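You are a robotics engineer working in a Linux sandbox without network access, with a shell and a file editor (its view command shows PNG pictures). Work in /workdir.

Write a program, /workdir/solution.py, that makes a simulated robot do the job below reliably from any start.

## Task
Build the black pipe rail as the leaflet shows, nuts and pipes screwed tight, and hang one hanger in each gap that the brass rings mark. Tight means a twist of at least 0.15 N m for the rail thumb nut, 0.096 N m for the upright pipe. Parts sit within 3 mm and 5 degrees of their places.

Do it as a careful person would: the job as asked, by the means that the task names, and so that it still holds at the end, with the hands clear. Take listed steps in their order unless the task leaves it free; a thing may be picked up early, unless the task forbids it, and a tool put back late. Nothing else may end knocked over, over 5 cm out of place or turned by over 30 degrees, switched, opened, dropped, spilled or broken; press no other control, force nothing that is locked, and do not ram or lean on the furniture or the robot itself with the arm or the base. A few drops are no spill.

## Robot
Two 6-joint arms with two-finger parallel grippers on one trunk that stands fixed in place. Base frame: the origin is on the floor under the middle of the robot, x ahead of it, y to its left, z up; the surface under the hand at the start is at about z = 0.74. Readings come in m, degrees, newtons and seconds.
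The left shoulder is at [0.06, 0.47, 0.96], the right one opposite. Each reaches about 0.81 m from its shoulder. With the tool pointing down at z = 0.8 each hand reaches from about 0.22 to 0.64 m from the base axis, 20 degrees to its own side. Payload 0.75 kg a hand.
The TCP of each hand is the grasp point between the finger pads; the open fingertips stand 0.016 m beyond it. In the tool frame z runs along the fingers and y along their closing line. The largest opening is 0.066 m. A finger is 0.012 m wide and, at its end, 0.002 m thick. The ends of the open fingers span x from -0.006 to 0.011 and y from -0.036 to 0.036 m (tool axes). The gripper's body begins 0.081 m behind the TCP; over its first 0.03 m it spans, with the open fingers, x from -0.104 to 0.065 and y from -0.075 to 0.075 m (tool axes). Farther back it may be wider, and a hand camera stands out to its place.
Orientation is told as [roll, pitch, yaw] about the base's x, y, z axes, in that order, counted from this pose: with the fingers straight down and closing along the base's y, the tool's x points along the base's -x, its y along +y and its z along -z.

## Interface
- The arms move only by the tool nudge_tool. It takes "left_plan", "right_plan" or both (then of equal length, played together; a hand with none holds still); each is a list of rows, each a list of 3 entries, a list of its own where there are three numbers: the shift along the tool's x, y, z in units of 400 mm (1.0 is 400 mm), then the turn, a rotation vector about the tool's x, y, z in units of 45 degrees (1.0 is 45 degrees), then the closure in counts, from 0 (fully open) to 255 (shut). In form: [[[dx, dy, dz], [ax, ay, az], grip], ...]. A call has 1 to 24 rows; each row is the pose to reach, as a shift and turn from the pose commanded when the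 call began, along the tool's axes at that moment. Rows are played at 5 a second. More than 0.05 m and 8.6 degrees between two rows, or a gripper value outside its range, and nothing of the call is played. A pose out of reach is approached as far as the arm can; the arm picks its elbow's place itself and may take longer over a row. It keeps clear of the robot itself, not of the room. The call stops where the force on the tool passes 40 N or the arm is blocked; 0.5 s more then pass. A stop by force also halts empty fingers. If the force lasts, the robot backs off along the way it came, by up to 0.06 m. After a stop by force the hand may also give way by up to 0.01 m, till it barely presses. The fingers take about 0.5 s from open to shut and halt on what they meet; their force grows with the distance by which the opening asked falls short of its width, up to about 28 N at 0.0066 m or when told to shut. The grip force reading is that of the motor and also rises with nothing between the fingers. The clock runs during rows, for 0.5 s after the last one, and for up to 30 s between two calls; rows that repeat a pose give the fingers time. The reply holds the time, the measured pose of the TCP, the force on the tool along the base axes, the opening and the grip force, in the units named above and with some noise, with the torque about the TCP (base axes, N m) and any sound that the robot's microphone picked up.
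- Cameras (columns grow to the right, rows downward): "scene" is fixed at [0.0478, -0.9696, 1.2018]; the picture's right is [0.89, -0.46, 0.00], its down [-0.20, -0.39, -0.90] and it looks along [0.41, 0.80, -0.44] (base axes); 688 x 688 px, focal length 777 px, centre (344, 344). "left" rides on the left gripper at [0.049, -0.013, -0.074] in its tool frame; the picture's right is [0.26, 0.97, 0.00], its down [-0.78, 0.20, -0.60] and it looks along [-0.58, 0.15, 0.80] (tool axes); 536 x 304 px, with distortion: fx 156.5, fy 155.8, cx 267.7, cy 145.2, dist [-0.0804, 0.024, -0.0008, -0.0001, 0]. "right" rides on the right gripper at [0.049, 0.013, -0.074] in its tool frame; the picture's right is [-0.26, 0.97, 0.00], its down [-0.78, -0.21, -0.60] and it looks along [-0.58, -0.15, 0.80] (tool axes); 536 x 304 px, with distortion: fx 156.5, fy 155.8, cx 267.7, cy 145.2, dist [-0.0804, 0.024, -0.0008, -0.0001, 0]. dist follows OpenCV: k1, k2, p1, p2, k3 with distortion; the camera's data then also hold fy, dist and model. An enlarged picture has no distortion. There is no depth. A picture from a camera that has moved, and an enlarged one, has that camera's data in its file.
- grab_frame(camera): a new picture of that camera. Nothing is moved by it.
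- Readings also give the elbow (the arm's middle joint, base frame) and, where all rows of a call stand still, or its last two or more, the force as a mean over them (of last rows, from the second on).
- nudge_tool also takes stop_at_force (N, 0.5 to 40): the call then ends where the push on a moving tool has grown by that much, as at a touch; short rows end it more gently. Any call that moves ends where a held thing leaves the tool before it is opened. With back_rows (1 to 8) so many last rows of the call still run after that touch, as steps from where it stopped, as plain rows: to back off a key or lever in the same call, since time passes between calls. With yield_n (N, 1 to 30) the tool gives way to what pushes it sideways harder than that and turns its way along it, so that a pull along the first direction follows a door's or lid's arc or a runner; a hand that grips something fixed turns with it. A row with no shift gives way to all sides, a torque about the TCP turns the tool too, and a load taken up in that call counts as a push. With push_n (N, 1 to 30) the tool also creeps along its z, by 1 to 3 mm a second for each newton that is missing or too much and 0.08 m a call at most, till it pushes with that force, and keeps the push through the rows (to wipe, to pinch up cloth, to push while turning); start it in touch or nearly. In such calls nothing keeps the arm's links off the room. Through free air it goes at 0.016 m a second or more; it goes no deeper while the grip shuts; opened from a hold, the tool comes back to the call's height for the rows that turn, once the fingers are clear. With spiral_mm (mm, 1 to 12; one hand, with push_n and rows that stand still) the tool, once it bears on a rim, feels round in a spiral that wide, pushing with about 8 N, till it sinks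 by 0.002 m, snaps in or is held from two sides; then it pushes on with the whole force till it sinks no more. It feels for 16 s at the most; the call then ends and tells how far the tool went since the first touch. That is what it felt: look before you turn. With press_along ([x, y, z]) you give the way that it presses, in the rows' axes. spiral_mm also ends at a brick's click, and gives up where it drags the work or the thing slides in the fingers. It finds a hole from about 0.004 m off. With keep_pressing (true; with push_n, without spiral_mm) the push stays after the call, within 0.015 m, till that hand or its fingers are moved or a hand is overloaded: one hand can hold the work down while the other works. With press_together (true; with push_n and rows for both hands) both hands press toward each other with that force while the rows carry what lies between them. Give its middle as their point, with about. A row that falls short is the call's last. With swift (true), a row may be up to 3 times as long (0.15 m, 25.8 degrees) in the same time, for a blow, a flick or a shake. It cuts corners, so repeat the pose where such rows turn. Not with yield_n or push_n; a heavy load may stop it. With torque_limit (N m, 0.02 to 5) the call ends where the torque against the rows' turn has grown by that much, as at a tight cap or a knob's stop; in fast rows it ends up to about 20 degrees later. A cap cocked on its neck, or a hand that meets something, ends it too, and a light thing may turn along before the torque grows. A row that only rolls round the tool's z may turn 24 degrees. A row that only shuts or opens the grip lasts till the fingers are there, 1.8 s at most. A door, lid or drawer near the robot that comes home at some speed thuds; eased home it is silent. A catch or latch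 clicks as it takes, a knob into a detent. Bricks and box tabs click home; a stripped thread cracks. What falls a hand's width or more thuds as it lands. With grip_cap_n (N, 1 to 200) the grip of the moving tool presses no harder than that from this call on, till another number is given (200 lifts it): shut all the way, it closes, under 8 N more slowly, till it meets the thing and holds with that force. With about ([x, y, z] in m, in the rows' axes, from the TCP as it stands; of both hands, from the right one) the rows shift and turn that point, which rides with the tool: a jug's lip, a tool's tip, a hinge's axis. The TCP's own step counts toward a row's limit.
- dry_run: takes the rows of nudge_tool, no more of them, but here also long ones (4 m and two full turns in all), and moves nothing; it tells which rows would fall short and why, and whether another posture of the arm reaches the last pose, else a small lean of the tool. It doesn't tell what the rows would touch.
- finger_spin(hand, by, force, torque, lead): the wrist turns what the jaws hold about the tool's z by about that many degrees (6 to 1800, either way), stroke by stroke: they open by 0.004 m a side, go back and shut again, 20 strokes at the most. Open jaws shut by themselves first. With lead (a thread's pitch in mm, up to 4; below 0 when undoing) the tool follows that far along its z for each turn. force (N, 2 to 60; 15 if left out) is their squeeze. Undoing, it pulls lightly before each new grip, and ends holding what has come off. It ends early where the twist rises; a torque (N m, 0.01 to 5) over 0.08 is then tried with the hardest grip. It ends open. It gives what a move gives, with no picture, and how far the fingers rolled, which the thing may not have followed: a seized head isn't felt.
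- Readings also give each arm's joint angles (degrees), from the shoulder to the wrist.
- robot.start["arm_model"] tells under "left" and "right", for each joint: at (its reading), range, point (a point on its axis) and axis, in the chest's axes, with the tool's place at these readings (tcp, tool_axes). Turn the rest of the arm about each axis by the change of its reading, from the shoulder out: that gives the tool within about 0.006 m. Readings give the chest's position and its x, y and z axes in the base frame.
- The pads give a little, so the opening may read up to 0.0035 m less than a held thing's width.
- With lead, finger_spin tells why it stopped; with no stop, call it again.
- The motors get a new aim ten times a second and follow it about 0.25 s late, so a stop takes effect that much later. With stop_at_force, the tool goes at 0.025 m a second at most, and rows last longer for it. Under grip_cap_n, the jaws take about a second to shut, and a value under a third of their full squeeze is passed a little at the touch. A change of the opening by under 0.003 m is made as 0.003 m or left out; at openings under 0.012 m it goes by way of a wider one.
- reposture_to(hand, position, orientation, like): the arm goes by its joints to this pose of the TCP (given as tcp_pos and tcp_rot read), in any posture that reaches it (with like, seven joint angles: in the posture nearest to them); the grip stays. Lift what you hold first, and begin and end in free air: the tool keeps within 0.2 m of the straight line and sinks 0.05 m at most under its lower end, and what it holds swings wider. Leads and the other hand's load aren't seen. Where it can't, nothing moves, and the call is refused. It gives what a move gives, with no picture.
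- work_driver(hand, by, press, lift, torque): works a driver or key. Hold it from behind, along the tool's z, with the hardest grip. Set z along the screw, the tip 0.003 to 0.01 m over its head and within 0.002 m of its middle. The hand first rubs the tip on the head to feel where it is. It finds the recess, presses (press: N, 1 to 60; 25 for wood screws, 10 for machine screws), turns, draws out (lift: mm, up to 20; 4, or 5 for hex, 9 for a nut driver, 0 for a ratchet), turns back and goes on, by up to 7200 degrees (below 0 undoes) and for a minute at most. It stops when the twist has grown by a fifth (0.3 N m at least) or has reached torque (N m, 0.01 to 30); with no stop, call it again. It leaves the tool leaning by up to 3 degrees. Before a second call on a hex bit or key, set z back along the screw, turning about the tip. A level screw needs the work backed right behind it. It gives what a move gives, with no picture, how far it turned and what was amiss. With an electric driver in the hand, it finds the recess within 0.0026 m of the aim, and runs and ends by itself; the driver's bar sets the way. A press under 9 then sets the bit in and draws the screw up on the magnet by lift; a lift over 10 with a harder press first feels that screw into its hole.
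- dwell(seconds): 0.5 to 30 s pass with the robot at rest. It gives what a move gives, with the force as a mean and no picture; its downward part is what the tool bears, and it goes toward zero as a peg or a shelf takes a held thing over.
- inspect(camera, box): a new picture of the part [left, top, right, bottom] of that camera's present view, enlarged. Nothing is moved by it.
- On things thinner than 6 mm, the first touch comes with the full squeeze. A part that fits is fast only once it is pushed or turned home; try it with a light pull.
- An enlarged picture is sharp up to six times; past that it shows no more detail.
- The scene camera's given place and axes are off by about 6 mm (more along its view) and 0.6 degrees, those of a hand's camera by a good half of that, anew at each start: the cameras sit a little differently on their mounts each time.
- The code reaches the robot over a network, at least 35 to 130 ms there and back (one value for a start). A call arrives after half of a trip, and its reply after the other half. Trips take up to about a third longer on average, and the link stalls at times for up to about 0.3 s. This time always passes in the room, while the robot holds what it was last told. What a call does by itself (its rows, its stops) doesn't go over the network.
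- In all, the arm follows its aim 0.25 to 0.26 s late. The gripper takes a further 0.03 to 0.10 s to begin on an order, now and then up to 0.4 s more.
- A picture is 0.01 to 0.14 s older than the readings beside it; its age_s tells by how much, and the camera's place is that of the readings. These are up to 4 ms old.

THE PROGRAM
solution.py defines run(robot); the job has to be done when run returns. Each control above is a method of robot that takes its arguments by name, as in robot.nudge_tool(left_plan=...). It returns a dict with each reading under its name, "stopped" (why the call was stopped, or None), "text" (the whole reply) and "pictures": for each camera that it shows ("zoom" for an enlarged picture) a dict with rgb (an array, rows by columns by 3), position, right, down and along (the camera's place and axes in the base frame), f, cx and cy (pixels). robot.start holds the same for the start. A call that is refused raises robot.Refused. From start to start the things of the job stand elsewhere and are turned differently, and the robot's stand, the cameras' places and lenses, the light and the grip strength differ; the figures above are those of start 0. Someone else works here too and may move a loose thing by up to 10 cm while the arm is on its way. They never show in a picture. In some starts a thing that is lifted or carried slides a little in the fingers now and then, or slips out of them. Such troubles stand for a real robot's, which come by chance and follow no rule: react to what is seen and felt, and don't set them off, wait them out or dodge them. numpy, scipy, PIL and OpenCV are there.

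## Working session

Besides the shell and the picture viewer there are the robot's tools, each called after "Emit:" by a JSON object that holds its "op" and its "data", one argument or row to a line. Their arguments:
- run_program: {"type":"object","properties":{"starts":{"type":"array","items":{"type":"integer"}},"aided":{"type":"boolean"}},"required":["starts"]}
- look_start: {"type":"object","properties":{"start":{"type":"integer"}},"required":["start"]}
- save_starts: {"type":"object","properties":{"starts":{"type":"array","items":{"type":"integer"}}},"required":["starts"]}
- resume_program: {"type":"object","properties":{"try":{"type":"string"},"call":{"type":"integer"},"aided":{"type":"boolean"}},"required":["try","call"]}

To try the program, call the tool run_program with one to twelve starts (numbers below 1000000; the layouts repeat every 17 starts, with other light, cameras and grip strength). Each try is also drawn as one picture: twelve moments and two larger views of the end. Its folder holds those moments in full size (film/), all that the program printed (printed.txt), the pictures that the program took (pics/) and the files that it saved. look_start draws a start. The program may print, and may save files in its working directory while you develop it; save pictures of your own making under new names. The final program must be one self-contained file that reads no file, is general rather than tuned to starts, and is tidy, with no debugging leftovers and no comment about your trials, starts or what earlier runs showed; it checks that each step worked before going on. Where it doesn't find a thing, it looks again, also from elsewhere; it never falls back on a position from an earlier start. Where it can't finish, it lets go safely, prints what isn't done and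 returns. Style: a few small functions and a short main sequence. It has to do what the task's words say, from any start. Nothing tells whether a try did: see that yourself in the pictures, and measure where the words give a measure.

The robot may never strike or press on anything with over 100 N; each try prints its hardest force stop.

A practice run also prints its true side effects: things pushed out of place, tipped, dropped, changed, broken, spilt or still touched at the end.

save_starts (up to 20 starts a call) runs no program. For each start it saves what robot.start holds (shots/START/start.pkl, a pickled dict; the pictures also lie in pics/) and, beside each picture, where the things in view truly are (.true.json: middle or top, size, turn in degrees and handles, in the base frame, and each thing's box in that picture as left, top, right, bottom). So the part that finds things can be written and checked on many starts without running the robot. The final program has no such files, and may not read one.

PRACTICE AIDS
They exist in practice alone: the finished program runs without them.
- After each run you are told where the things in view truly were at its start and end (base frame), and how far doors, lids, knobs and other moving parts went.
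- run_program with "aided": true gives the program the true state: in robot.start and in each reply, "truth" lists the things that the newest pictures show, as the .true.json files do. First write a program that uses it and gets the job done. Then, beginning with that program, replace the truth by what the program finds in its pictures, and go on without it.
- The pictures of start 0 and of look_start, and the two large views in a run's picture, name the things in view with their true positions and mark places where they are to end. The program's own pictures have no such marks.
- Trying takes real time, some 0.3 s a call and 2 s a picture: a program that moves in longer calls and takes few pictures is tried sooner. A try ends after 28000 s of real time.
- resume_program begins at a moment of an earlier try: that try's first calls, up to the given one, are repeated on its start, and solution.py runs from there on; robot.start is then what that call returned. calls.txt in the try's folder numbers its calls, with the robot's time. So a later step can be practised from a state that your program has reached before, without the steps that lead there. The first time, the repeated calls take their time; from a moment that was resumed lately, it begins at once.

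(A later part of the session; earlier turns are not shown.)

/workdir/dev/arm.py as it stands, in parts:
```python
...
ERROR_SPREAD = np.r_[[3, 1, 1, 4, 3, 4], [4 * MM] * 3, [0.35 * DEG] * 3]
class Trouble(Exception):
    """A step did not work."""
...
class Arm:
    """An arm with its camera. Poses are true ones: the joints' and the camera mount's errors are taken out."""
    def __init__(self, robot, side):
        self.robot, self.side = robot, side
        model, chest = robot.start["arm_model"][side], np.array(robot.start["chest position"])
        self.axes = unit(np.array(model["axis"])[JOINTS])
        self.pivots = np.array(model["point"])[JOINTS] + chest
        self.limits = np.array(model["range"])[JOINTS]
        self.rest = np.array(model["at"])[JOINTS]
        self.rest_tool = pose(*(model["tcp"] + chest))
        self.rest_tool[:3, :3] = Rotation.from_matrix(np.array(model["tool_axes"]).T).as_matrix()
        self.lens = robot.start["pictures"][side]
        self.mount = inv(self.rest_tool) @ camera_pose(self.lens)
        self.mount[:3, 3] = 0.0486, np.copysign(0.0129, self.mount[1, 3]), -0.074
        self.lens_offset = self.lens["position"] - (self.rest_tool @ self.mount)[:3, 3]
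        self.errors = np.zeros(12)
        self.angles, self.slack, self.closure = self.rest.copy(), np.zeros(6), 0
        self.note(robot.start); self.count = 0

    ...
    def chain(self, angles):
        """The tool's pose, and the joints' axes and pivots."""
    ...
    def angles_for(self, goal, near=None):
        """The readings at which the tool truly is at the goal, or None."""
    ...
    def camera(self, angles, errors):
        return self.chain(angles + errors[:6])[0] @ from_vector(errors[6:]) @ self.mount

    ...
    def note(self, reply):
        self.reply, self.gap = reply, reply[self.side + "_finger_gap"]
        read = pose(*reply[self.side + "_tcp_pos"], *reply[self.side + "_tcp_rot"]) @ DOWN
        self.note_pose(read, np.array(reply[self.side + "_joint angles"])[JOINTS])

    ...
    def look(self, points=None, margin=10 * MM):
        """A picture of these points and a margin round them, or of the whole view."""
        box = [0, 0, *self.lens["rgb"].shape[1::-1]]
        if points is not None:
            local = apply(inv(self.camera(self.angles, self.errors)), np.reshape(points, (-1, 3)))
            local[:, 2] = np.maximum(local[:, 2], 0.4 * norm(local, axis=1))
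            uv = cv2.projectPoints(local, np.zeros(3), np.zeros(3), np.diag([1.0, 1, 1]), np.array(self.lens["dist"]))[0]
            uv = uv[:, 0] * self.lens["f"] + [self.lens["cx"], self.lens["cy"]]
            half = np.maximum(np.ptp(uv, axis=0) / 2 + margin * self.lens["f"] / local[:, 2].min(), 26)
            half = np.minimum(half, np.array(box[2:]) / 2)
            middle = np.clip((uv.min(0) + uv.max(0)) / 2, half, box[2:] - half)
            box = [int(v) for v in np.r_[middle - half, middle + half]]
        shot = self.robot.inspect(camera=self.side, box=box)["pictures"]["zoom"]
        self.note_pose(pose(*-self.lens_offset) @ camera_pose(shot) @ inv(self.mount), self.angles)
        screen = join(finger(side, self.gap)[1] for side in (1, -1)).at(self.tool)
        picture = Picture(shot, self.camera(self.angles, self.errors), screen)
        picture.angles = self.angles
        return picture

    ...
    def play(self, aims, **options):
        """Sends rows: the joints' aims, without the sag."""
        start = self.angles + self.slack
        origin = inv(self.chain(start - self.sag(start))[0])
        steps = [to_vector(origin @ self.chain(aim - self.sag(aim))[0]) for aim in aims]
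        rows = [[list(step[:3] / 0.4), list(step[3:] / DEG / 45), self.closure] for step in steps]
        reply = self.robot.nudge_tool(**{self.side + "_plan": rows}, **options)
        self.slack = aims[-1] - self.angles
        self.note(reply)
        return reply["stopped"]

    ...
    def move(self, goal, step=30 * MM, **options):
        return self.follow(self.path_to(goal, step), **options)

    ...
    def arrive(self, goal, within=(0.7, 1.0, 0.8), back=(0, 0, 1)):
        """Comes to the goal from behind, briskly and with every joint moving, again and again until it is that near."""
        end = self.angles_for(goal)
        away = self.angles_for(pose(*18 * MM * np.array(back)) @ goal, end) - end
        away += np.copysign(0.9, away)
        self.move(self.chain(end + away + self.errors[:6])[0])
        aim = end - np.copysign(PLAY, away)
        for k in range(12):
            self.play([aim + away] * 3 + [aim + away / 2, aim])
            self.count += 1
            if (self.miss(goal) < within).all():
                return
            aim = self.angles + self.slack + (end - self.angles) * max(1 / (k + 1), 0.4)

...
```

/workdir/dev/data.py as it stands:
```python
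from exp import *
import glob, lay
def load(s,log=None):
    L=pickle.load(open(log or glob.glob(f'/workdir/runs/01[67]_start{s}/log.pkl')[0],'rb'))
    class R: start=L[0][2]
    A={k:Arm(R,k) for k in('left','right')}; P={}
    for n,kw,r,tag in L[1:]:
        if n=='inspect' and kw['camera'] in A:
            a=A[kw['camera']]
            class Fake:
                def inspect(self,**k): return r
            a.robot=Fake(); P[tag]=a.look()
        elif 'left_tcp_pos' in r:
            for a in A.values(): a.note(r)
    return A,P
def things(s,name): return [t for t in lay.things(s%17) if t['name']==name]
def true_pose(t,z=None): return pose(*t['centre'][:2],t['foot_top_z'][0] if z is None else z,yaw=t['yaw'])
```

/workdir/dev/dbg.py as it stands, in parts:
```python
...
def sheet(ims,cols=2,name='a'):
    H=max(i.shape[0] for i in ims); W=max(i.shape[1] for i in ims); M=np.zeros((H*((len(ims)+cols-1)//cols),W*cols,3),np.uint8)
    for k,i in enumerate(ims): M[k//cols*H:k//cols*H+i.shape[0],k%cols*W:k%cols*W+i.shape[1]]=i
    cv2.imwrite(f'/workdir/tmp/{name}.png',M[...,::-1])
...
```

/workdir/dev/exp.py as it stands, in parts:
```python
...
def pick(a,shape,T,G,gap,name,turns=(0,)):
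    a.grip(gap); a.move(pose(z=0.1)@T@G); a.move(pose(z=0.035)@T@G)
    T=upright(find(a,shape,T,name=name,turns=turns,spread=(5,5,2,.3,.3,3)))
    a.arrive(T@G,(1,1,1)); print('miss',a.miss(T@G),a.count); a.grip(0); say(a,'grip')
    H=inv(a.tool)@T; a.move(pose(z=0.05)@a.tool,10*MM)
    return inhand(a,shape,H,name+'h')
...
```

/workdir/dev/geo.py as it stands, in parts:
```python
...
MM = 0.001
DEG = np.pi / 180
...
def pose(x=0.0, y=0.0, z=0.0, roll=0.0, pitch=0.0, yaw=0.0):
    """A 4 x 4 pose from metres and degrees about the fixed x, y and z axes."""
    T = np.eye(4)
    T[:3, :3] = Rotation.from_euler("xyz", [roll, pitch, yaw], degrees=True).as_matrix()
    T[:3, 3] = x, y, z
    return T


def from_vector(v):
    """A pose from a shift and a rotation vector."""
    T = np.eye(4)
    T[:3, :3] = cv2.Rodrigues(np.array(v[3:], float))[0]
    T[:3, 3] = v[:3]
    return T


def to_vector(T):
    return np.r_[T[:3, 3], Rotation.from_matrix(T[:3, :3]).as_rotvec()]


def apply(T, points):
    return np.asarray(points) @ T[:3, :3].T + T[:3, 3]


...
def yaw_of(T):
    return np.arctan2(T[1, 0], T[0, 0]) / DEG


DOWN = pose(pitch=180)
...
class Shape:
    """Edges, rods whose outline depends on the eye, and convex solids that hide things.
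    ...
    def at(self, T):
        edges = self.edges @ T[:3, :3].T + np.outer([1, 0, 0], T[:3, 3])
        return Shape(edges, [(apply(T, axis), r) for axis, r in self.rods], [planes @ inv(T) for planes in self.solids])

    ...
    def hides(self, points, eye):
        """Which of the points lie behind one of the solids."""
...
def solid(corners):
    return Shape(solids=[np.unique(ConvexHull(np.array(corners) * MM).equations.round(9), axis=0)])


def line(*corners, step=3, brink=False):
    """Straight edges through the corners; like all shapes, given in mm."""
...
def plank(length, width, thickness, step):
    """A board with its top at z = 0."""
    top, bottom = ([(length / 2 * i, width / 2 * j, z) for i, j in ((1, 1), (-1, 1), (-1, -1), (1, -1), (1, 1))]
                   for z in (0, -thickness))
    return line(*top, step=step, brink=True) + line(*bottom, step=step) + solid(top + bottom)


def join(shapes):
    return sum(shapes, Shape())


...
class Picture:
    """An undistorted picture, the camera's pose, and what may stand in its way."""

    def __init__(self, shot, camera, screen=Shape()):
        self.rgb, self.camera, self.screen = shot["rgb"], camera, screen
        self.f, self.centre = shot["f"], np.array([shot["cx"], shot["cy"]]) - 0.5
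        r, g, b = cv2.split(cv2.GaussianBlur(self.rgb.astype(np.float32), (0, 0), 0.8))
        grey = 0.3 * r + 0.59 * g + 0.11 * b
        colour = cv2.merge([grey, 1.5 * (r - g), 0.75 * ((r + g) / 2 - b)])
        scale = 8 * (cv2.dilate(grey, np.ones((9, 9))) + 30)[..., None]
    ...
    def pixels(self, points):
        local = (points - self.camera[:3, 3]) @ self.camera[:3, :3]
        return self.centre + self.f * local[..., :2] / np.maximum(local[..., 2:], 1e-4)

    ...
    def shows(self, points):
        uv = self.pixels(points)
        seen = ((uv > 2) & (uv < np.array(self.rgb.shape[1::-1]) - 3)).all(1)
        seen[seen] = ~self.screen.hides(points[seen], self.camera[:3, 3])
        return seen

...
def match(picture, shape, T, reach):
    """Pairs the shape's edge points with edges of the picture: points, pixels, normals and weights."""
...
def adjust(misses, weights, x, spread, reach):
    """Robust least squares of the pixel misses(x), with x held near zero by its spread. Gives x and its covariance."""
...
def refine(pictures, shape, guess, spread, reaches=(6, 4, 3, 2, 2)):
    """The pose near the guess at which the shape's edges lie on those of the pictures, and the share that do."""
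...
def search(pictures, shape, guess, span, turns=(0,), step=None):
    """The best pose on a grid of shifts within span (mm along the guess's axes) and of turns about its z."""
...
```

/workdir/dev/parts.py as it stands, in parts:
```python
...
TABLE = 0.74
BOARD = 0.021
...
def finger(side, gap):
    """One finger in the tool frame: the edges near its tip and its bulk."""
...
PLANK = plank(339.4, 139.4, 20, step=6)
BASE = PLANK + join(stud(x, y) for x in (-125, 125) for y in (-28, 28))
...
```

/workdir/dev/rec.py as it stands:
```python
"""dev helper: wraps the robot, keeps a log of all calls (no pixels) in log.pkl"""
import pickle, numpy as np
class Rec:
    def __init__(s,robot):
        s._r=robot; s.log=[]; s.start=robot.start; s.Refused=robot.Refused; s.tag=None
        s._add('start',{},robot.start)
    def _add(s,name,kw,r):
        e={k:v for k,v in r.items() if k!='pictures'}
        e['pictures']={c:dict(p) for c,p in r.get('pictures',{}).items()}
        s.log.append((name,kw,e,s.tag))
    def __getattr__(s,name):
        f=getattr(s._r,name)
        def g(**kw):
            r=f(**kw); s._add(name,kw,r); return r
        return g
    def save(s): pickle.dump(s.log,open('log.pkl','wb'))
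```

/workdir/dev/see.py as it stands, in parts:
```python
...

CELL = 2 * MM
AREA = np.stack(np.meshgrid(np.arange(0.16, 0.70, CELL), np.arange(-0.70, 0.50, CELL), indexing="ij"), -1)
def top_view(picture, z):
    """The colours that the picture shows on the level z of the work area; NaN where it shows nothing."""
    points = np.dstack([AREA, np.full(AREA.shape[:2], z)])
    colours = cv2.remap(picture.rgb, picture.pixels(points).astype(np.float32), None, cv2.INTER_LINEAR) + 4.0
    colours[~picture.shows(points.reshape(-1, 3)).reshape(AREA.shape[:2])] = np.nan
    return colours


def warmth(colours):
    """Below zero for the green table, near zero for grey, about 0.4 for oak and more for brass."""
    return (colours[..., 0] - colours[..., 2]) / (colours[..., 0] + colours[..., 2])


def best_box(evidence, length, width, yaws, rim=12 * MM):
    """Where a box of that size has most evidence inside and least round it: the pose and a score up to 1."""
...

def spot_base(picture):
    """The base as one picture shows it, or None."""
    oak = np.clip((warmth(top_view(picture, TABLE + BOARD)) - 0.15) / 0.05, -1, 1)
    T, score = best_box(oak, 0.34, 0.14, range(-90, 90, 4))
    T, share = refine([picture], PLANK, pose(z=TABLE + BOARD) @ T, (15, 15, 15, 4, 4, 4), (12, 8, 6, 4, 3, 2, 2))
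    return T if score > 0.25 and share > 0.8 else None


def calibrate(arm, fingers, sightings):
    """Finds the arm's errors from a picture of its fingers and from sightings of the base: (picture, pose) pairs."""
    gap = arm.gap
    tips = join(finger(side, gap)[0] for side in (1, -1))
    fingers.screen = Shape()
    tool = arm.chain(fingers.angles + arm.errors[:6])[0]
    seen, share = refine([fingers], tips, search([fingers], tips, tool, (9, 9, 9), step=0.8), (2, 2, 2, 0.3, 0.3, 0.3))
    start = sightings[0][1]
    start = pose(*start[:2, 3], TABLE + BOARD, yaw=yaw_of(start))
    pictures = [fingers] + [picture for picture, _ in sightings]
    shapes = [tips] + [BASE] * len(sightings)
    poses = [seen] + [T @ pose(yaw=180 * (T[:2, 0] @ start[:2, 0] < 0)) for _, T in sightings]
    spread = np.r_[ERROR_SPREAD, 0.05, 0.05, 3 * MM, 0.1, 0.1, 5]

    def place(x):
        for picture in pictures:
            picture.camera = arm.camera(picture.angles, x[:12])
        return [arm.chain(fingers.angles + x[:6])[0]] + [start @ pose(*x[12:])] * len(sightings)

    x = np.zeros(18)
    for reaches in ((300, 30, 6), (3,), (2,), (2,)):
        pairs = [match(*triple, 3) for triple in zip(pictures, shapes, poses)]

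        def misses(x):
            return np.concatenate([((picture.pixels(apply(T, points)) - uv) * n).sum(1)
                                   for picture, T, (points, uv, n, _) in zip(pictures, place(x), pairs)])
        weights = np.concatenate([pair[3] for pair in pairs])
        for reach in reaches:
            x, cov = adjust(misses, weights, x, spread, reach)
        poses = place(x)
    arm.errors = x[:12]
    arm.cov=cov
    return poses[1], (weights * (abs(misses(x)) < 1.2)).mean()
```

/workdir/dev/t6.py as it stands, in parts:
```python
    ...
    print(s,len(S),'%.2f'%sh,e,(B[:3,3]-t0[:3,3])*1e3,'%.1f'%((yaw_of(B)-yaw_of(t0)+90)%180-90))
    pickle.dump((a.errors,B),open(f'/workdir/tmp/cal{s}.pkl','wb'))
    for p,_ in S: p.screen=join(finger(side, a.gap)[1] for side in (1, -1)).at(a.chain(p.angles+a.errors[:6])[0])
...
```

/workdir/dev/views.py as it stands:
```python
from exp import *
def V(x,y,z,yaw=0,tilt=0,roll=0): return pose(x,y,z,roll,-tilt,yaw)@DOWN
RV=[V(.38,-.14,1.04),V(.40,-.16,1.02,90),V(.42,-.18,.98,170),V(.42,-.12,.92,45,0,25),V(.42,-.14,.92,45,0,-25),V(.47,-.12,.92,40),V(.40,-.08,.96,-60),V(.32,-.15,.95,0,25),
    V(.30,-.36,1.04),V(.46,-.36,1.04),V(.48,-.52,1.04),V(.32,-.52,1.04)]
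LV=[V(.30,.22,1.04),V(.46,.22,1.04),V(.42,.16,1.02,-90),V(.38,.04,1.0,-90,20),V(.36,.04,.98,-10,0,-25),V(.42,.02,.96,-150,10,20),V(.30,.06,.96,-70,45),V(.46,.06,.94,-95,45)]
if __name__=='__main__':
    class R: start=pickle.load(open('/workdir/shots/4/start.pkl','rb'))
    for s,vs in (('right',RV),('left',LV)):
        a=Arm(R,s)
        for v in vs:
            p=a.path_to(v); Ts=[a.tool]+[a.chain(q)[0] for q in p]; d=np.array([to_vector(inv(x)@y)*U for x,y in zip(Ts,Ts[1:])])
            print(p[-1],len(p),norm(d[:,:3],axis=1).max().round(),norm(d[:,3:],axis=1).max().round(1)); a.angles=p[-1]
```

View /workdir/tmp/a.png

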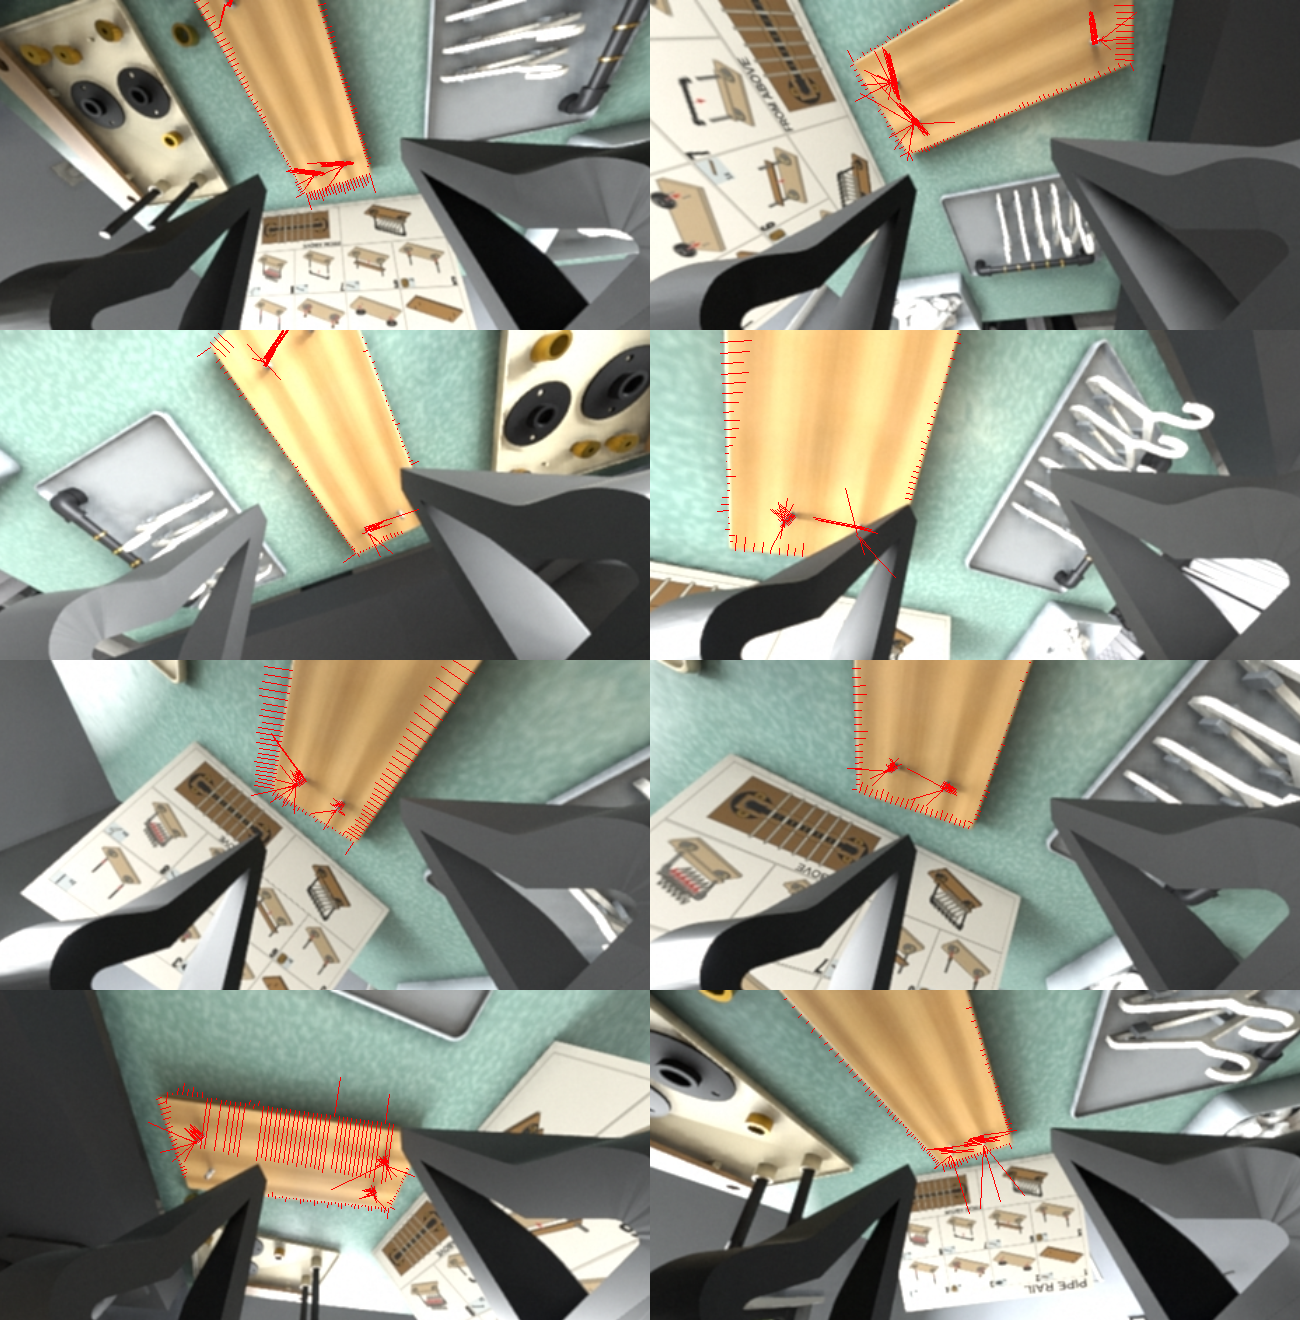

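```bash
cd /workdir/dev; python - <<'E'
s=open('geo.py').read()
a=s.index('    """A board with its top at z = 0."""'); b=s.index("def join")
s=s[:a]+'''    """A board with its top at z = 0 and the edges of that top."""
    top = [(length / 2 * i, width / 2 * j, 0) for i, j in ((1, 1), (-1, 1), (-1, -1), (1, -1), (1, 1))]
    return line(*top, step=step, brink=True) + solid(top + [(x, y, -thickness) for x, y, _ in top])


'''+s[b:]
open('geo.py','w').write(s)

s=open('arm.py').read()
s=s.replace("self.note(robot.start); self.count = 0","self.note(robot.start)").replace("            self.count += 1\n","")
s=s.replace("self.angles, self.slack, self.closure = self.rest.copy(), np.zeros(6), 0","self.angles, self.slack, self.closure, self.still = self.rest.copy(), np.zeros(6), 0, True")
s=s.replace('''        box = [0, 0, *self.lens["rgb"].shape[1::-1]]
''','''        if not self.still:
            self.note(self.robot.dwell(seconds=0.5))
            self.still = True
        box = [0, 0, *self.lens["rgb"].shape[1::-1]]
''')
s=s.replace("        self.slack = aims[-1] - self.angles\n","        self.slack, self.still = aims[-1] - self.angles, False\n")
s=s.replace('''        screen = join(finger(side, self.gap)[1] for side in (1, -1)).at(self.tool)
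        picture = Picture(shot, self.camera(self.angles, self.errors), screen)
''','''        screen = join(finger(side, self.gap)[1] for side in (1, -1)).at(inv(from_vector(self.errors[6:]) @ self.mount))
        picture = Picture(shot, self.camera(self.angles, self.errors), screen)
''')
open('arm.py','w').write(s)
s=open('geo.py').read()
s=s.replace("~self.screen.hides(points[seen], self.camera[:3, 3])","~self.screen.hides(apply(inv(self.camera), points[seen]), np.zeros(3))")
s=s.replace("the camera's pose, and what may stand in its way.","the camera's pose, and what stands in its way (in the camera's frame).")
open('geo.py','w').write(s)
s=open('exp.py').read().replace(",a.count)",")"); open('exp.py','w').write(s)

s=open('see.py').read()
a=s.index("def spot_base")
s=s[:a]+'''def spot_base(picture):
    """The base as one picture shows it, or None."""
    oak = np.clip((warmth(top_view(picture, TABLE + BOARD)) - 0.15) / 0.05, -1, 1)
    T, score = best_box(oak, 0.34, 0.14, range(-90, 90, 4))
    T, share = refine([picture], PLANK, pose(z=TABLE + BOARD) @ T, (15, 15, 15, 3, 3, 3), (12, 8, 6, 4, 3, 2))
    return T if score > 0.2 and share > 0.75 else None


def hand_pose(x, y, z, yaw=0.0, tilt=0.0, roll=0.0):
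    """The fingers point down, tilted away from the camera's side; at yaw 0 they close along y."""
    return pose(x, y, z, roll, -tilt, yaw) @ DOWN


def views_over(arm, base, count):
    """Poses within reach, turned in all sorts of ways, with the camera above the base."""
    random, views = np.random.default_rng(0), []
    for k in range(600):
        leaning = len(views) * 2.4
        T = hand_pose(0, 0, 0, random.uniform(-180, 180), 25 * np.cos(leaning) - 10, 28 * np.sin(leaning))
        eye = apply(base, [random.uniform(-0.12, 0.12), 0, random.uniform(0.23, 0.3)])
        T[:3, 3] = eye - (T @ arm.mount)[:3, 3]
        angles = arm.angles_for(T)
        ends = apply(inv(T @ arm.mount) @ base, [(0.15, 0, 0), (-0.15, 0, 0)])
        in_view = (abs(ends[:, 0]) < 1.2 * ends[:, 2]) & (abs(ends[:, 1] / ends[:, 2] + 0.45) < 0.4)
        if angles is not None and angles[2] > 25 and abs(angles[3]) < 60 and T[0, 3] < 0.55 and in_view.any():
            views.append((angles[5], T))
        if len(views) == count:
            break
    return [T for _, T in sorted(views, key=lambda view: view[0])]


def sight_base(arm):
    """Close pictures of the base's ends, each with the base's pose as the camera has it."""
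    T = spot_base(arm.look())
    if T is None:
        return []
    ends = [apply(T, [(x * end, y, 0) for x in (0.07, 0.17) for y in (-0.07, 0.07)]) for end in (1, -1)]
    pictures = [arm.look(end) for end in ends]
    T, share = refine(pictures, BASE, T, (8, 8, 8, 3, 3, 2), (10, 6, 4, 3, 2))
    return [(picture, inv(picture.camera) @ T) for picture in pictures if share > 0.6]


def sight_fingers(arm):
    """A picture of the open fingers, their edges, and the tool's pose as the camera has it."""
    tips = join(finger(side, arm.gap)[0] for side in (1, -1))
    picture = arm.look(apply(arm.tool, [(0, 0.04, 0.02), (0, -0.04, 0.02), (0, 0, -0.02)]))
    picture.screen = Shape()
    T, share = refine([picture], tips, search([picture], tips, arm.tool, (12, 12, 12), step=0.8), (2, 2, 2, 0.3, 0.3, 0.3))
    arm.errors[6:9] += to_vector(inv(T) @ arm.tool)[:3]
    return picture, tips, inv(picture.camera) @ T


def fit_errors(arm, fingers, sightings, base):
    """Sets the arm's errors so that all pictures agree. Gives the base's pose."""
    pictures = [fingers[0]] + [picture for picture, _ in sightings]
    shapes = [fingers[1]] + [BASE] * len(sightings)
    poses = [fingers[0].camera @ fingers[2]] + [picture.camera @ T for picture, T in sightings]
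    poses[1:] = [T @ pose(yaw=180 * (T[:2, 0] @ base[:2, 0] < 0)) for T in poses[1:]]

    def place(x):
        for picture in pictures:
            picture.camera = arm.camera(picture.angles, x[:12])
        return [arm.chain(fingers[0].angles + x[:6])[0]] + [base @ pose(*x[12:15], yaw=x[15])] * len(sightings)

    x = np.zeros(16)
    for reaches in ((300, 30, 8), (6,), (4,), (3,)):
        pairs = [match(*triple, reaches[-1]) for triple in zip(pictures, shapes, poses)]
        weights = np.concatenate([pair[3] for pair in pairs])

        def misses(x):
            return np.concatenate([((picture.pixels(apply(T, points)) - uv) * n).sum(1)
                                   for picture, T, (points, uv, n, _) in zip(pictures, place(x), pairs)])
        for reach in reaches:
            x, cov = adjust(misses, weights, x, np.r_[ERROR_SPREAD, 0.03, 0.03, 1 * MM, 3], reach)
        poses = place(x)
    arm.errors = x[:12]
    e=x[:12].copy(); e[6:]*=np.repeat([1e3,1/DEG],3); print('cal',len(sightings),np.percentile(abs(misses(x))[weights>.5],[50,75,90]).round(2),e.round(2))
    return poses[1]


def calibrate(arm, base):
    """Looks at the base from many sides to learn the arm's errors. Gives the base's pose."""
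    sightings, fingers = [], None
    for view in views_over(arm, base, 8):
        arm.move(view)
        fingers = fingers or sight_fingers(arm)
        sightings += sight_base(arm)
    if len(sightings) < 10:
        raise Trouble("the base is not seen well")
    return fit_errors(arm, fingers, sightings, pose(*base[:2, 3], TABLE + BOARD, yaw=yaw_of(base)))
'''
open('see.py','w').write(s)
E
cat > t14.py <<'E'
from data import *
from see import *
import time
for s in range(17):
    class R: start=pickle.load(open(f'/workdir/shots/{s}/start.pkl','rb'))
    a=Arm(R,'right'); t=time.time(); V=views_over(a,true_pose(things(s,'oak base')[0],.761),8); q=np.array([a.angles_for(v) for v in V])
    print(s,len(V),'%.1f'%(time.time()-t),q.min(0).round(),q.max(0).round(),min(v[2,3] for v in V).round(3))
E
python t14.py
```

```text
0 8 0.0 [  30.    3.   32.  -37.   32. -136.] [ 49.  50. 115.  39. 114. 170.] 0.906
1 8 0.1 [  35.   13.   25.  -33.   39. -134.] [ 56.  56.  93.  16. 110. 159.] 0.924
2 8 0.1 [  27.   16.   28.  -36.   39. -157.] [ 48.  55.  92.  23. 115. 138.] 0.932
3 8 0.1 [  36.   21.   48.  -33.   46. -173.] [ 59.  44.  87.  21. 108. 108.] 0.928
4 8 0.1 [ 22.  21.  52. -32.  54. -96.] [ 49.  45.  90.  33.  96. 137.] 0.903
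5 8 0.1 [  32.   24.   32.  -34.   55. -125.] [ 70.  54.  86.  31. 103. 131.] 0.92
6 8 0.1 [  32.   15.   32.  -33.   37. -129.] [ 51.  53.  96.  14. 109. 163.] 0.924
7 8 0.5 [  20.   42.   35.  -31.   64. -168.] [ 47.  50.  56.  35. 110. 138.] 0.92
8 8 0.1 [  38.   15.   50.  -34.   43. -125.] [ 67.  42.  92.  22.  85. 130.] 0.924
9 8 0.1 [  43.   10.   45.  -34.   41. -122.] [69. 45. 98. 22. 90. 86.] 0.931
10 8 0.0 [  32.   -3.   42.  -33.   27. -108.] [ 51.  51. 123.  18. 115. 159.] 0.918
11 8 0.1 [  25.    8.   51.  -36.   33. -132.] [ 63.  42. 108.  39.  77. 169.] 0.906
12 8 0.0 [  36.    1.   41.  -16.   27. -104.] [ 54.  50. 118.  19. 118. 167.] 0.924
13 8 0.1 [  25.   10.   40.  -28.   34. -144.] [ 62.  50. 105.  39. 118. 168.] 0.906
14 8 0.1 [  22.   27.   48.  -32.   52. -147.] [ 48.  47.  81.  33. 105. 138.] 0.903
15 8 0.1 [  25.   14.   39.  -34.   65. -145.] [ 52.  45.  96.  33.  86. 137.] 0.903
16 8 0.0 [  31.    3.   53.  -36.   25. -122.] [ 67.  40. 123.  18. 102. 149.] 0.91
```

```bash
cd /workdir/dev; python - <<'E'
s=open('see.py').read()
s=s.replace("random.uniform(0.23, 0.3)","random.uniform(0.25, 0.31)").replace("and T[0, 3] < 0.55 and","and T[0, 3] < 0.54 and T[2, 3] > 0.93 and")
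s=s.replace("np.random.default_rng(0)","np.random.default_rng(SEED[0])").replace("CELL = 2 * MM","SEED=[0]\nCELL = 2 * MM")
open('see.py','w').write(s)
E
python t14.py | cut -c1-12 | tr '\n' ' '
cat > ../solution.py <<'E'
import sys; sys.path.insert(0,'/workdir/dev')
from views import *
from see import *
@wrap
def run(robot):
    l,a=Arm(robot,'left'),Arm(robot,'right')
    l.move(V(.3,.3,1.05))
    a.move(RV[0]); B=spot_base(a.look())
    B=calibrate(a,B); e1=a.errors.copy(); a.errors=np.zeros(12); SEED[0]=1
    B2=calibrate(a,B); print(to_vector(inv(B)@B2)*U)
    pickle.dump((e1,B,a.errors,B2),open('cal.pkl','wb'))
    for k,v in enumerate([V(.30,-.10,1.04),V(.44,-.14,1.04),V(.28,-.36,1.04),V(.44,-.36,1.04),V(.44,-.52,1.04),V(.28,-.52,1.04)]):
        a.move(v); robot.tag=('over',k); a.look(); robot.tag=None
E
```

```text
0 8 0.0 [  1 1 8 0.1 [  2 2 8 0.1 [  2 3 8 0.2 [  3 4 8 0.1 [22. 5 8 0.1 [  3 6 8 0.1 [  3 7 8 1.2 [  2 8 8 0.1 [  3 9 8 0.1 [  4 10 8 0.0 [   11 8 0.1 [   12 8 0.0 [   13 8 0.1 [   14 8 0.2 [   15 8 0.1 [   16 8 0.0 [   
```

Emit:
{"op": "run_program", "data": {
  "starts": [118,124,125,126]
}}

```text
start 118: the program ran to its end; ended at 115 s after 106 calls; force stops 0; side effects: none; picture: runs/018_start118/film.png
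truly, at the start (base frame, m): oak base middle [0.388, -0.199, 0.761], turned 7.0 degrees; pipe flange middle [0.318, -0.445, 0.752], turned -94.0 degrees; brass collar middle [0.274, -0.326, 0.75], turned 136.0 degrees; pipe flange middle [0.312, -0.537, 0.752], turned -94.0 degrees; brass collar middle [0.392, -0.446, 0.754], turned -83.0 degrees; oak brace middle [0.355, -0.612, 0.763], turned -4.0 degrees; top rail middle [0.38, 0.206, 0.765], turned -2.0 degrees; small hanger middle [0.251, 0.092, 0.796], turned -2.0 degrees; small hanger middle [0.285, 0.091, 0.796], turned -2.0 degrees; small hanger middle [0.319, 0.09, 0.796], turned -2.0 degrees; small hanger middle [0.353, 0.089, 0.796], turned -2.0 degrees; small hanger middle [0.387, 0.088, 0.796], turned -2.0 degrees; small hanger middle [0.421, 0.087, 0.796], turned -2.0 degrees; rail thumb nut middle [0.243, -0.421, 0.754], turned -94.0 degrees; rail thumb nut middle [0.226, -0.324, 0.75], turned 83.0 degrees; upright pipe middle [0.481, -0.457, 0.819], turned -94.0 degrees
truly, at the end (base frame, m): oak base middle [0.388, -0.199, 0.761], turned 7.0 degrees; pipe flange middle [0.318, -0.445, 0.752], turned -94.0 degrees; brass collar middle [0.274, -0.326, 0.75], turned 136.0 degrees; pipe flange middle [0.312, -0.537, 0.752], turned -94.0 degrees; brass collar middle [0.392, -0.446, 0.754], turned -83.0 degrees; oak brace middle [0.355, -0.612, 0.763], turned -4.0 degrees; top rail middle [0.38, 0.206, 0.765], turned -2.0 degrees; small hanger middle [0.251, 0.092, 0.796], turned -2.0 degrees; small hanger middle [0.285, 0.091, 0.796], turned -2.0 degrees; small hanger middle [0.319, 0.09, 0.796], turned -2.0 degrees; small hanger middle [0.353, 0.089, 0.796], turned -2.0 degrees; small hanger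 middle [0.387, 0.088, 0.796], turned -2.0 degrees; small hanger middle [0.421, 0.087, 0.796], turned -2.0 degrees; rail thumb nut middle [0.243, -0.421, 0.754], turned -94.0 degrees; rail thumb nut middle [0.226, -0.324, 0.75], turned 83.0 degrees; upright pipe middle [0.481, -0.457, 0.819], turned -94.0 degrees
cal 16 [0.24 0.42 0.79] [ 1.56  0.04  0.17 -3.04  0.52  1.33  1.28 -2.06  2.06 -0.33 -0.29  0.12]
cal 16 [0.21 0.38 0.71] [ 0.95 -0.02  0.18 -3.03  0.55  1.29  1.29 -2.03  1.89 -0.3  -0.26  0.18]
[ 2.52 -3.62  0.41  0.    0.   -0.6 ]

start 124: the program ran to its end; ended at 111 s after 107 calls; force stops 0; side effects: none; picture: runs/018_start124/film.png
truly, at the start (base frame, m): oak base middle [0.413, -0.065, 0.761], turned -13.0 degrees; pipe flange middle [0.381, -0.354, 0.752], turned -93.0 degrees; brass collar middle [0.458, -0.352, 0.754], turned -175.0 degrees; pipe flange middle [0.376, -0.446, 0.752], turned -93.0 degrees; brass collar middle [0.464, -0.45, 0.754], turned -93.0 degrees; oak brace middle [0.421, -0.52, 0.763], turned -3.0 degrees; top rail middle [0.42, 0.36, 0.763], turned 16.0 degrees; small hanger middle [0.299, 0.188, 0.796], turned 3.0 degrees; small hanger middle [0.333, 0.19, 0.796], turned 3.0 degrees; small hanger middle [0.367, 0.192, 0.796], turned 3.0 degrees; small hanger middle [0.401, 0.193, 0.796], turned 3.0 degrees; small hanger middle [0.435, 0.195, 0.796], turned 3.0 degrees; small hanger middle [0.469, 0.197, 0.796], turned 3.0 degrees; rail thumb nut middle [0.286, -0.323, 0.754], turned -65.0 degrees; rail thumb nut middle [0.303, -0.374, 0.754], turned -93.0 degrees; upright pipe middle [0.544, -0.362, 0.819], turned -93.0 degrees
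truly, at the end (base frame, m): oak base middle [0.413, -0.065, 0.761], turned -13.0 degrees; pipe flange middle [0.381, -0.354, 0.752], turned -93.0 degrees; brass collar middle [0.458, -0.352, 0.754], turned -175.0 degrees; pipe flange middle [0.376, -0.446, 0.752], turned -93.0 degrees; brass collar middle [0.464, -0.45, 0.754], turned -93.0 degrees; oak brace middle [0.421, -0.52, 0.763], turned -3.0 degrees; top rail middle [0.42, 0.36, 0.763], turned 16.0 degrees; small hanger middle [0.299, 0.188, 0.796], turned 3.0 degrees; small hanger middle [0.333, 0.19, 0.796], turned 3.0 degrees; small hanger middle [0.367, 0.192, 0.796], turned 3.0 degrees; small hanger middle [0.401, 0.193, 0.796], turned 3.0 degrees; small hanger middle [0.435, 0.195, 0.796], turned 3.0 degrees; small hanger middle [0.469, 0.197, 0.796], turned 3.0 degrees; rail thumb nut middle [0.286, -0.323, 0.754], turned -65.0 degrees; rail thumb nut middle [0.303, -0.374, 0.754], turned -93.0 degrees; upright pipe middle [0.544, -0.362, 0.819], turned -93.0 degrees
cal 16 [0.24 0.45 0.92] [ 0.14 -0.03 -0.1   1.43  1.6   0.63 -0.44 -1.77 -5.14  0.02 -0.13  0.08]
cal 16 [0.25 0.47 0.83] [ 0.09 -0.33  0.25  1.45  1.58  0.63 -0.48 -1.79 -5.17 -0.02 -0.17  0.07]
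[-0.15 -1.56  0.74  0.    0.   -0.03]

start 125: the program ran to its end; ended at 114 s after 105 calls; force stops 0; side effects: none; picture: runs/018_start125/film.png
truly, at the start (base frame, m): oak base middle [0.483, -0.152, 0.761], turned 69.0 degrees; pipe flange middle [0.41, -0.404, 0.752], turned -89.0 degrees; brass collar middle [0.528, -0.439, 0.754], turned -88.0 degrees; pipe flange middle [0.412, -0.496, 0.752], turned -89.0 degrees; brass collar middle [0.5, -0.494, 0.754], turned -89.0 degrees; oak brace middle [0.462, -0.567, 0.763], turned 1.0 degrees; top rail middle [0.478, 0.266, 0.765], turned -1.0 degrees; small hanger middle [0.35, 0.151, 0.796], turned -1.0 degrees; small hanger middle [0.384, 0.15, 0.796], turned -1.0 degrees; small hanger middle [0.418, 0.149, 0.796], turned -1.0 degrees; small hanger middle [0.452, 0.148, 0.796], turned -1.0 degrees; small hanger middle [0.486, 0.147, 0.796], turned -1.0 degrees; small hanger middle [0.52, 0.147, 0.796], turned -1.0 degrees; rail thumb nut middle [0.333, -0.387, 0.754], turned -89.0 degrees; rail thumb nut middle [0.334, -0.43, 0.754], turned -89.0 degrees; upright pipe middle [0.573, -0.401, 0.819], turned -89.0 degrees
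truly, at the end (base frame, m): oak base middle [0.483, -0.152, 0.761], turned 69.0 degrees; pipe flange middle [0.41, -0.404, 0.752], turned -89.0 degrees; brass collar middle [0.528, -0.439, 0.754], turned -88.0 degrees; pipe flange middle [0.412, -0.496, 0.752], turned -89.0 degrees; brass collar middle [0.5, -0.494, 0.754], turned -89.0 degrees; oak brace middle [0.462, -0.567, 0.763], turned 1.0 degrees; top rail middle [0.478, 0.266, 0.765], turned -1.0 degrees; small hanger middle [0.35, 0.151, 0.796], turned -1.0 degrees; small hanger middle [0.384, 0.15, 0.796], turned -1.0 degrees; small hanger middle [0.418, 0.149, 0.796], turned -1.0 degrees; small hanger middle [0.452, 0.148, 0.796], turned -1.0 degrees; small hanger middle [0.486, 0.147, 0.796], turned -1.0 degrees; small hanger middle [0.52, 0.147, 0.796], turned -1.0 degrees; rail thumb nut middle [0.333, -0.387, 0.754], turned -89.0 degrees; rail thumb nut middle [0.334, -0.43, 0.754], turned -89.0 degrees; upright pipe middle [0.573, -0.401, 0.819], turned -89.0 degrees
cal 16 [0.31 0.53 1.  ] [-1.33 -0.19 -0.22  0.86 -0.07 -3.38 -4.72 -3.68  6.26  0.06 -0.19  0.17]
cal 14 [0.3  0.52 0.94] [-0.87  0.18 -0.6   0.78 -0.14 -3.37 -4.75 -3.68  6.31  0.01 -0.15  0.17]
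[ 3.8   2.09 -1.43  0.    0.    0.43]

start 126: the program ran to its end; ended at 127 s after 107 calls; force stops 0; side effects: none; picture: runs/018_start126/film.png
truly, at the start (base frame, m): oak base middle [0.53, -0.1, 0.761], turned -69.0 degrees; pipe flange middle [0.436, -0.353, 0.752], turned -91.0 degrees; brass collar middle [0.37, -0.238, 0.75], turned -109.0 degrees; pipe flange middle [0.433, -0.445, 0.752], turned -91.0 degrees; brass collar middle [0.549, -0.412, 0.754], turned -149.0 degrees; oak brace middle [0.479, -0.518, 0.763], turned -1.0 degrees; top rail middle [0.474, 0.315, 0.765], turned 1.0 degrees; small hanger middle [0.351, 0.195, 0.796], turned 1.0 degrees; small hanger middle [0.385, 0.196, 0.796], turned 1.0 degrees; small hanger middle [0.419, 0.196, 0.796], turned 1.0 degrees; small hanger middle [0.453, 0.197, 0.796], turned 1.0 degrees; small hanger middle [0.487, 0.198, 0.796], turned 1.0 degrees; small hanger middle [0.521, 0.198, 0.796], turned 1.0 degrees; rail thumb nut middle [0.325, -0.219, 0.75], turned 61.0 degrees; rail thumb nut middle [0.358, -0.375, 0.754], turned -91.0 degrees; upright pipe middle [0.598, -0.357, 0.819], turned -91.0 degrees
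truly, at the end (base frame, m): oak base middle [0.53, -0.1, 0.761], turned -69.0 degrees; pipe flange middle [0.436, -0.353, 0.752], turned -91.0 degrees; brass collar middle [0.37, -0.238, 0.75], turned -109.0 degrees; pipe flange middle [0.433, -0.445, 0.752], turned -91.0 degrees; brass collar middle [0.549, -0.412, 0.754], turned -149.0 degrees; oak brace middle [0.479, -0.518, 0.763], turned -1.0 degrees; top rail middle [0.474, 0.315, 0.765], turned 1.0 degrees; small hanger middle [0.351, 0.195, 0.796], turned 1.0 degrees; small hanger middle [0.385, 0.196, 0.796], turned 1.0 degrees; small hanger middle [0.419, 0.196, 0.796], turned 1.0 degrees; small hanger middle [0.453, 0.197, 0.796], turned 1.0 degrees; small hanger middle [0.487, 0.198, 0.796], turned 1.0 degrees; small hanger middle [0.521, 0.198, 0.796], turned 1.0 degrees; rail thumb nut middle [0.325, -0.219, 0.75], turned 61.0 degrees; rail thumb nut middle [0.358, -0.375, 0.754], turned -91.0 degrees; upright pipe middle [0.598, -0.357, 0.819], turned -91.0 degrees
cal 14 [0.18 0.36 0.68] [ 1.32  0.3  -0.58 -1.12  1.21  2.    0.19  2.29  1.85  0.14 -0.25  0.27]
cal 16 [0.18 0.36 0.7 ] [ 0.89  0.27 -0.49 -1.11  1.23  2.02  0.2   2.29  1.8   0.12 -0.2   0.24]
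[ 4.61  0.72 -0.44  0.    0.   -0.42]
```

```bash
cd /workdir
cd dev; cat > t15.py <<'E'
from data import *
from see import *
def views(s,ks=(0,8,9,10,11),side='right'):
    A,P=load(s); a=A[side]; a.errors,B=pickle.load(open(f'/workdir/tmp/cal{s}.pkl','rb')); out=[]
    for k in ks:
        p=P[side,k]; p.camera=a.camera(p.angles,a.errors); p.screen=join(finger(sd,.066)[1] for sd in (1,-1)).at(inv(from_vector(a.errors[6:])@a.mount)); out.append(p)
    return a,B,out
if __name__=='__main__':
  import warnings; warnings.simplefilter('ignore')
  ims=[]
  for s in (100,106,108,116):
    a,B,V=views(s); C=np.array([top_view(p,.755) for p in V])[:,:,:400]
    M=np.nanmedian(C,0); W=np.nanmean(warmth(C),0); G=np.nanmean(C[...,1]/C[...,0],0)
    g=lambda v:np.repeat(np.clip(np.nan_to_num(v),0,255)[...,None],3,2).astype(np.uint8)[::-1,::-1].copy()
    ims+=[np.clip(np.nan_to_num(M),0,255).astype(np.uint8)[::-1,::-1].copy(),g(W*300+40),g((G-.9)*700)]
  sheet(ims,3)
E
rm -f ../tmp/a.png; python t15.py
```

```text
(no output)
```

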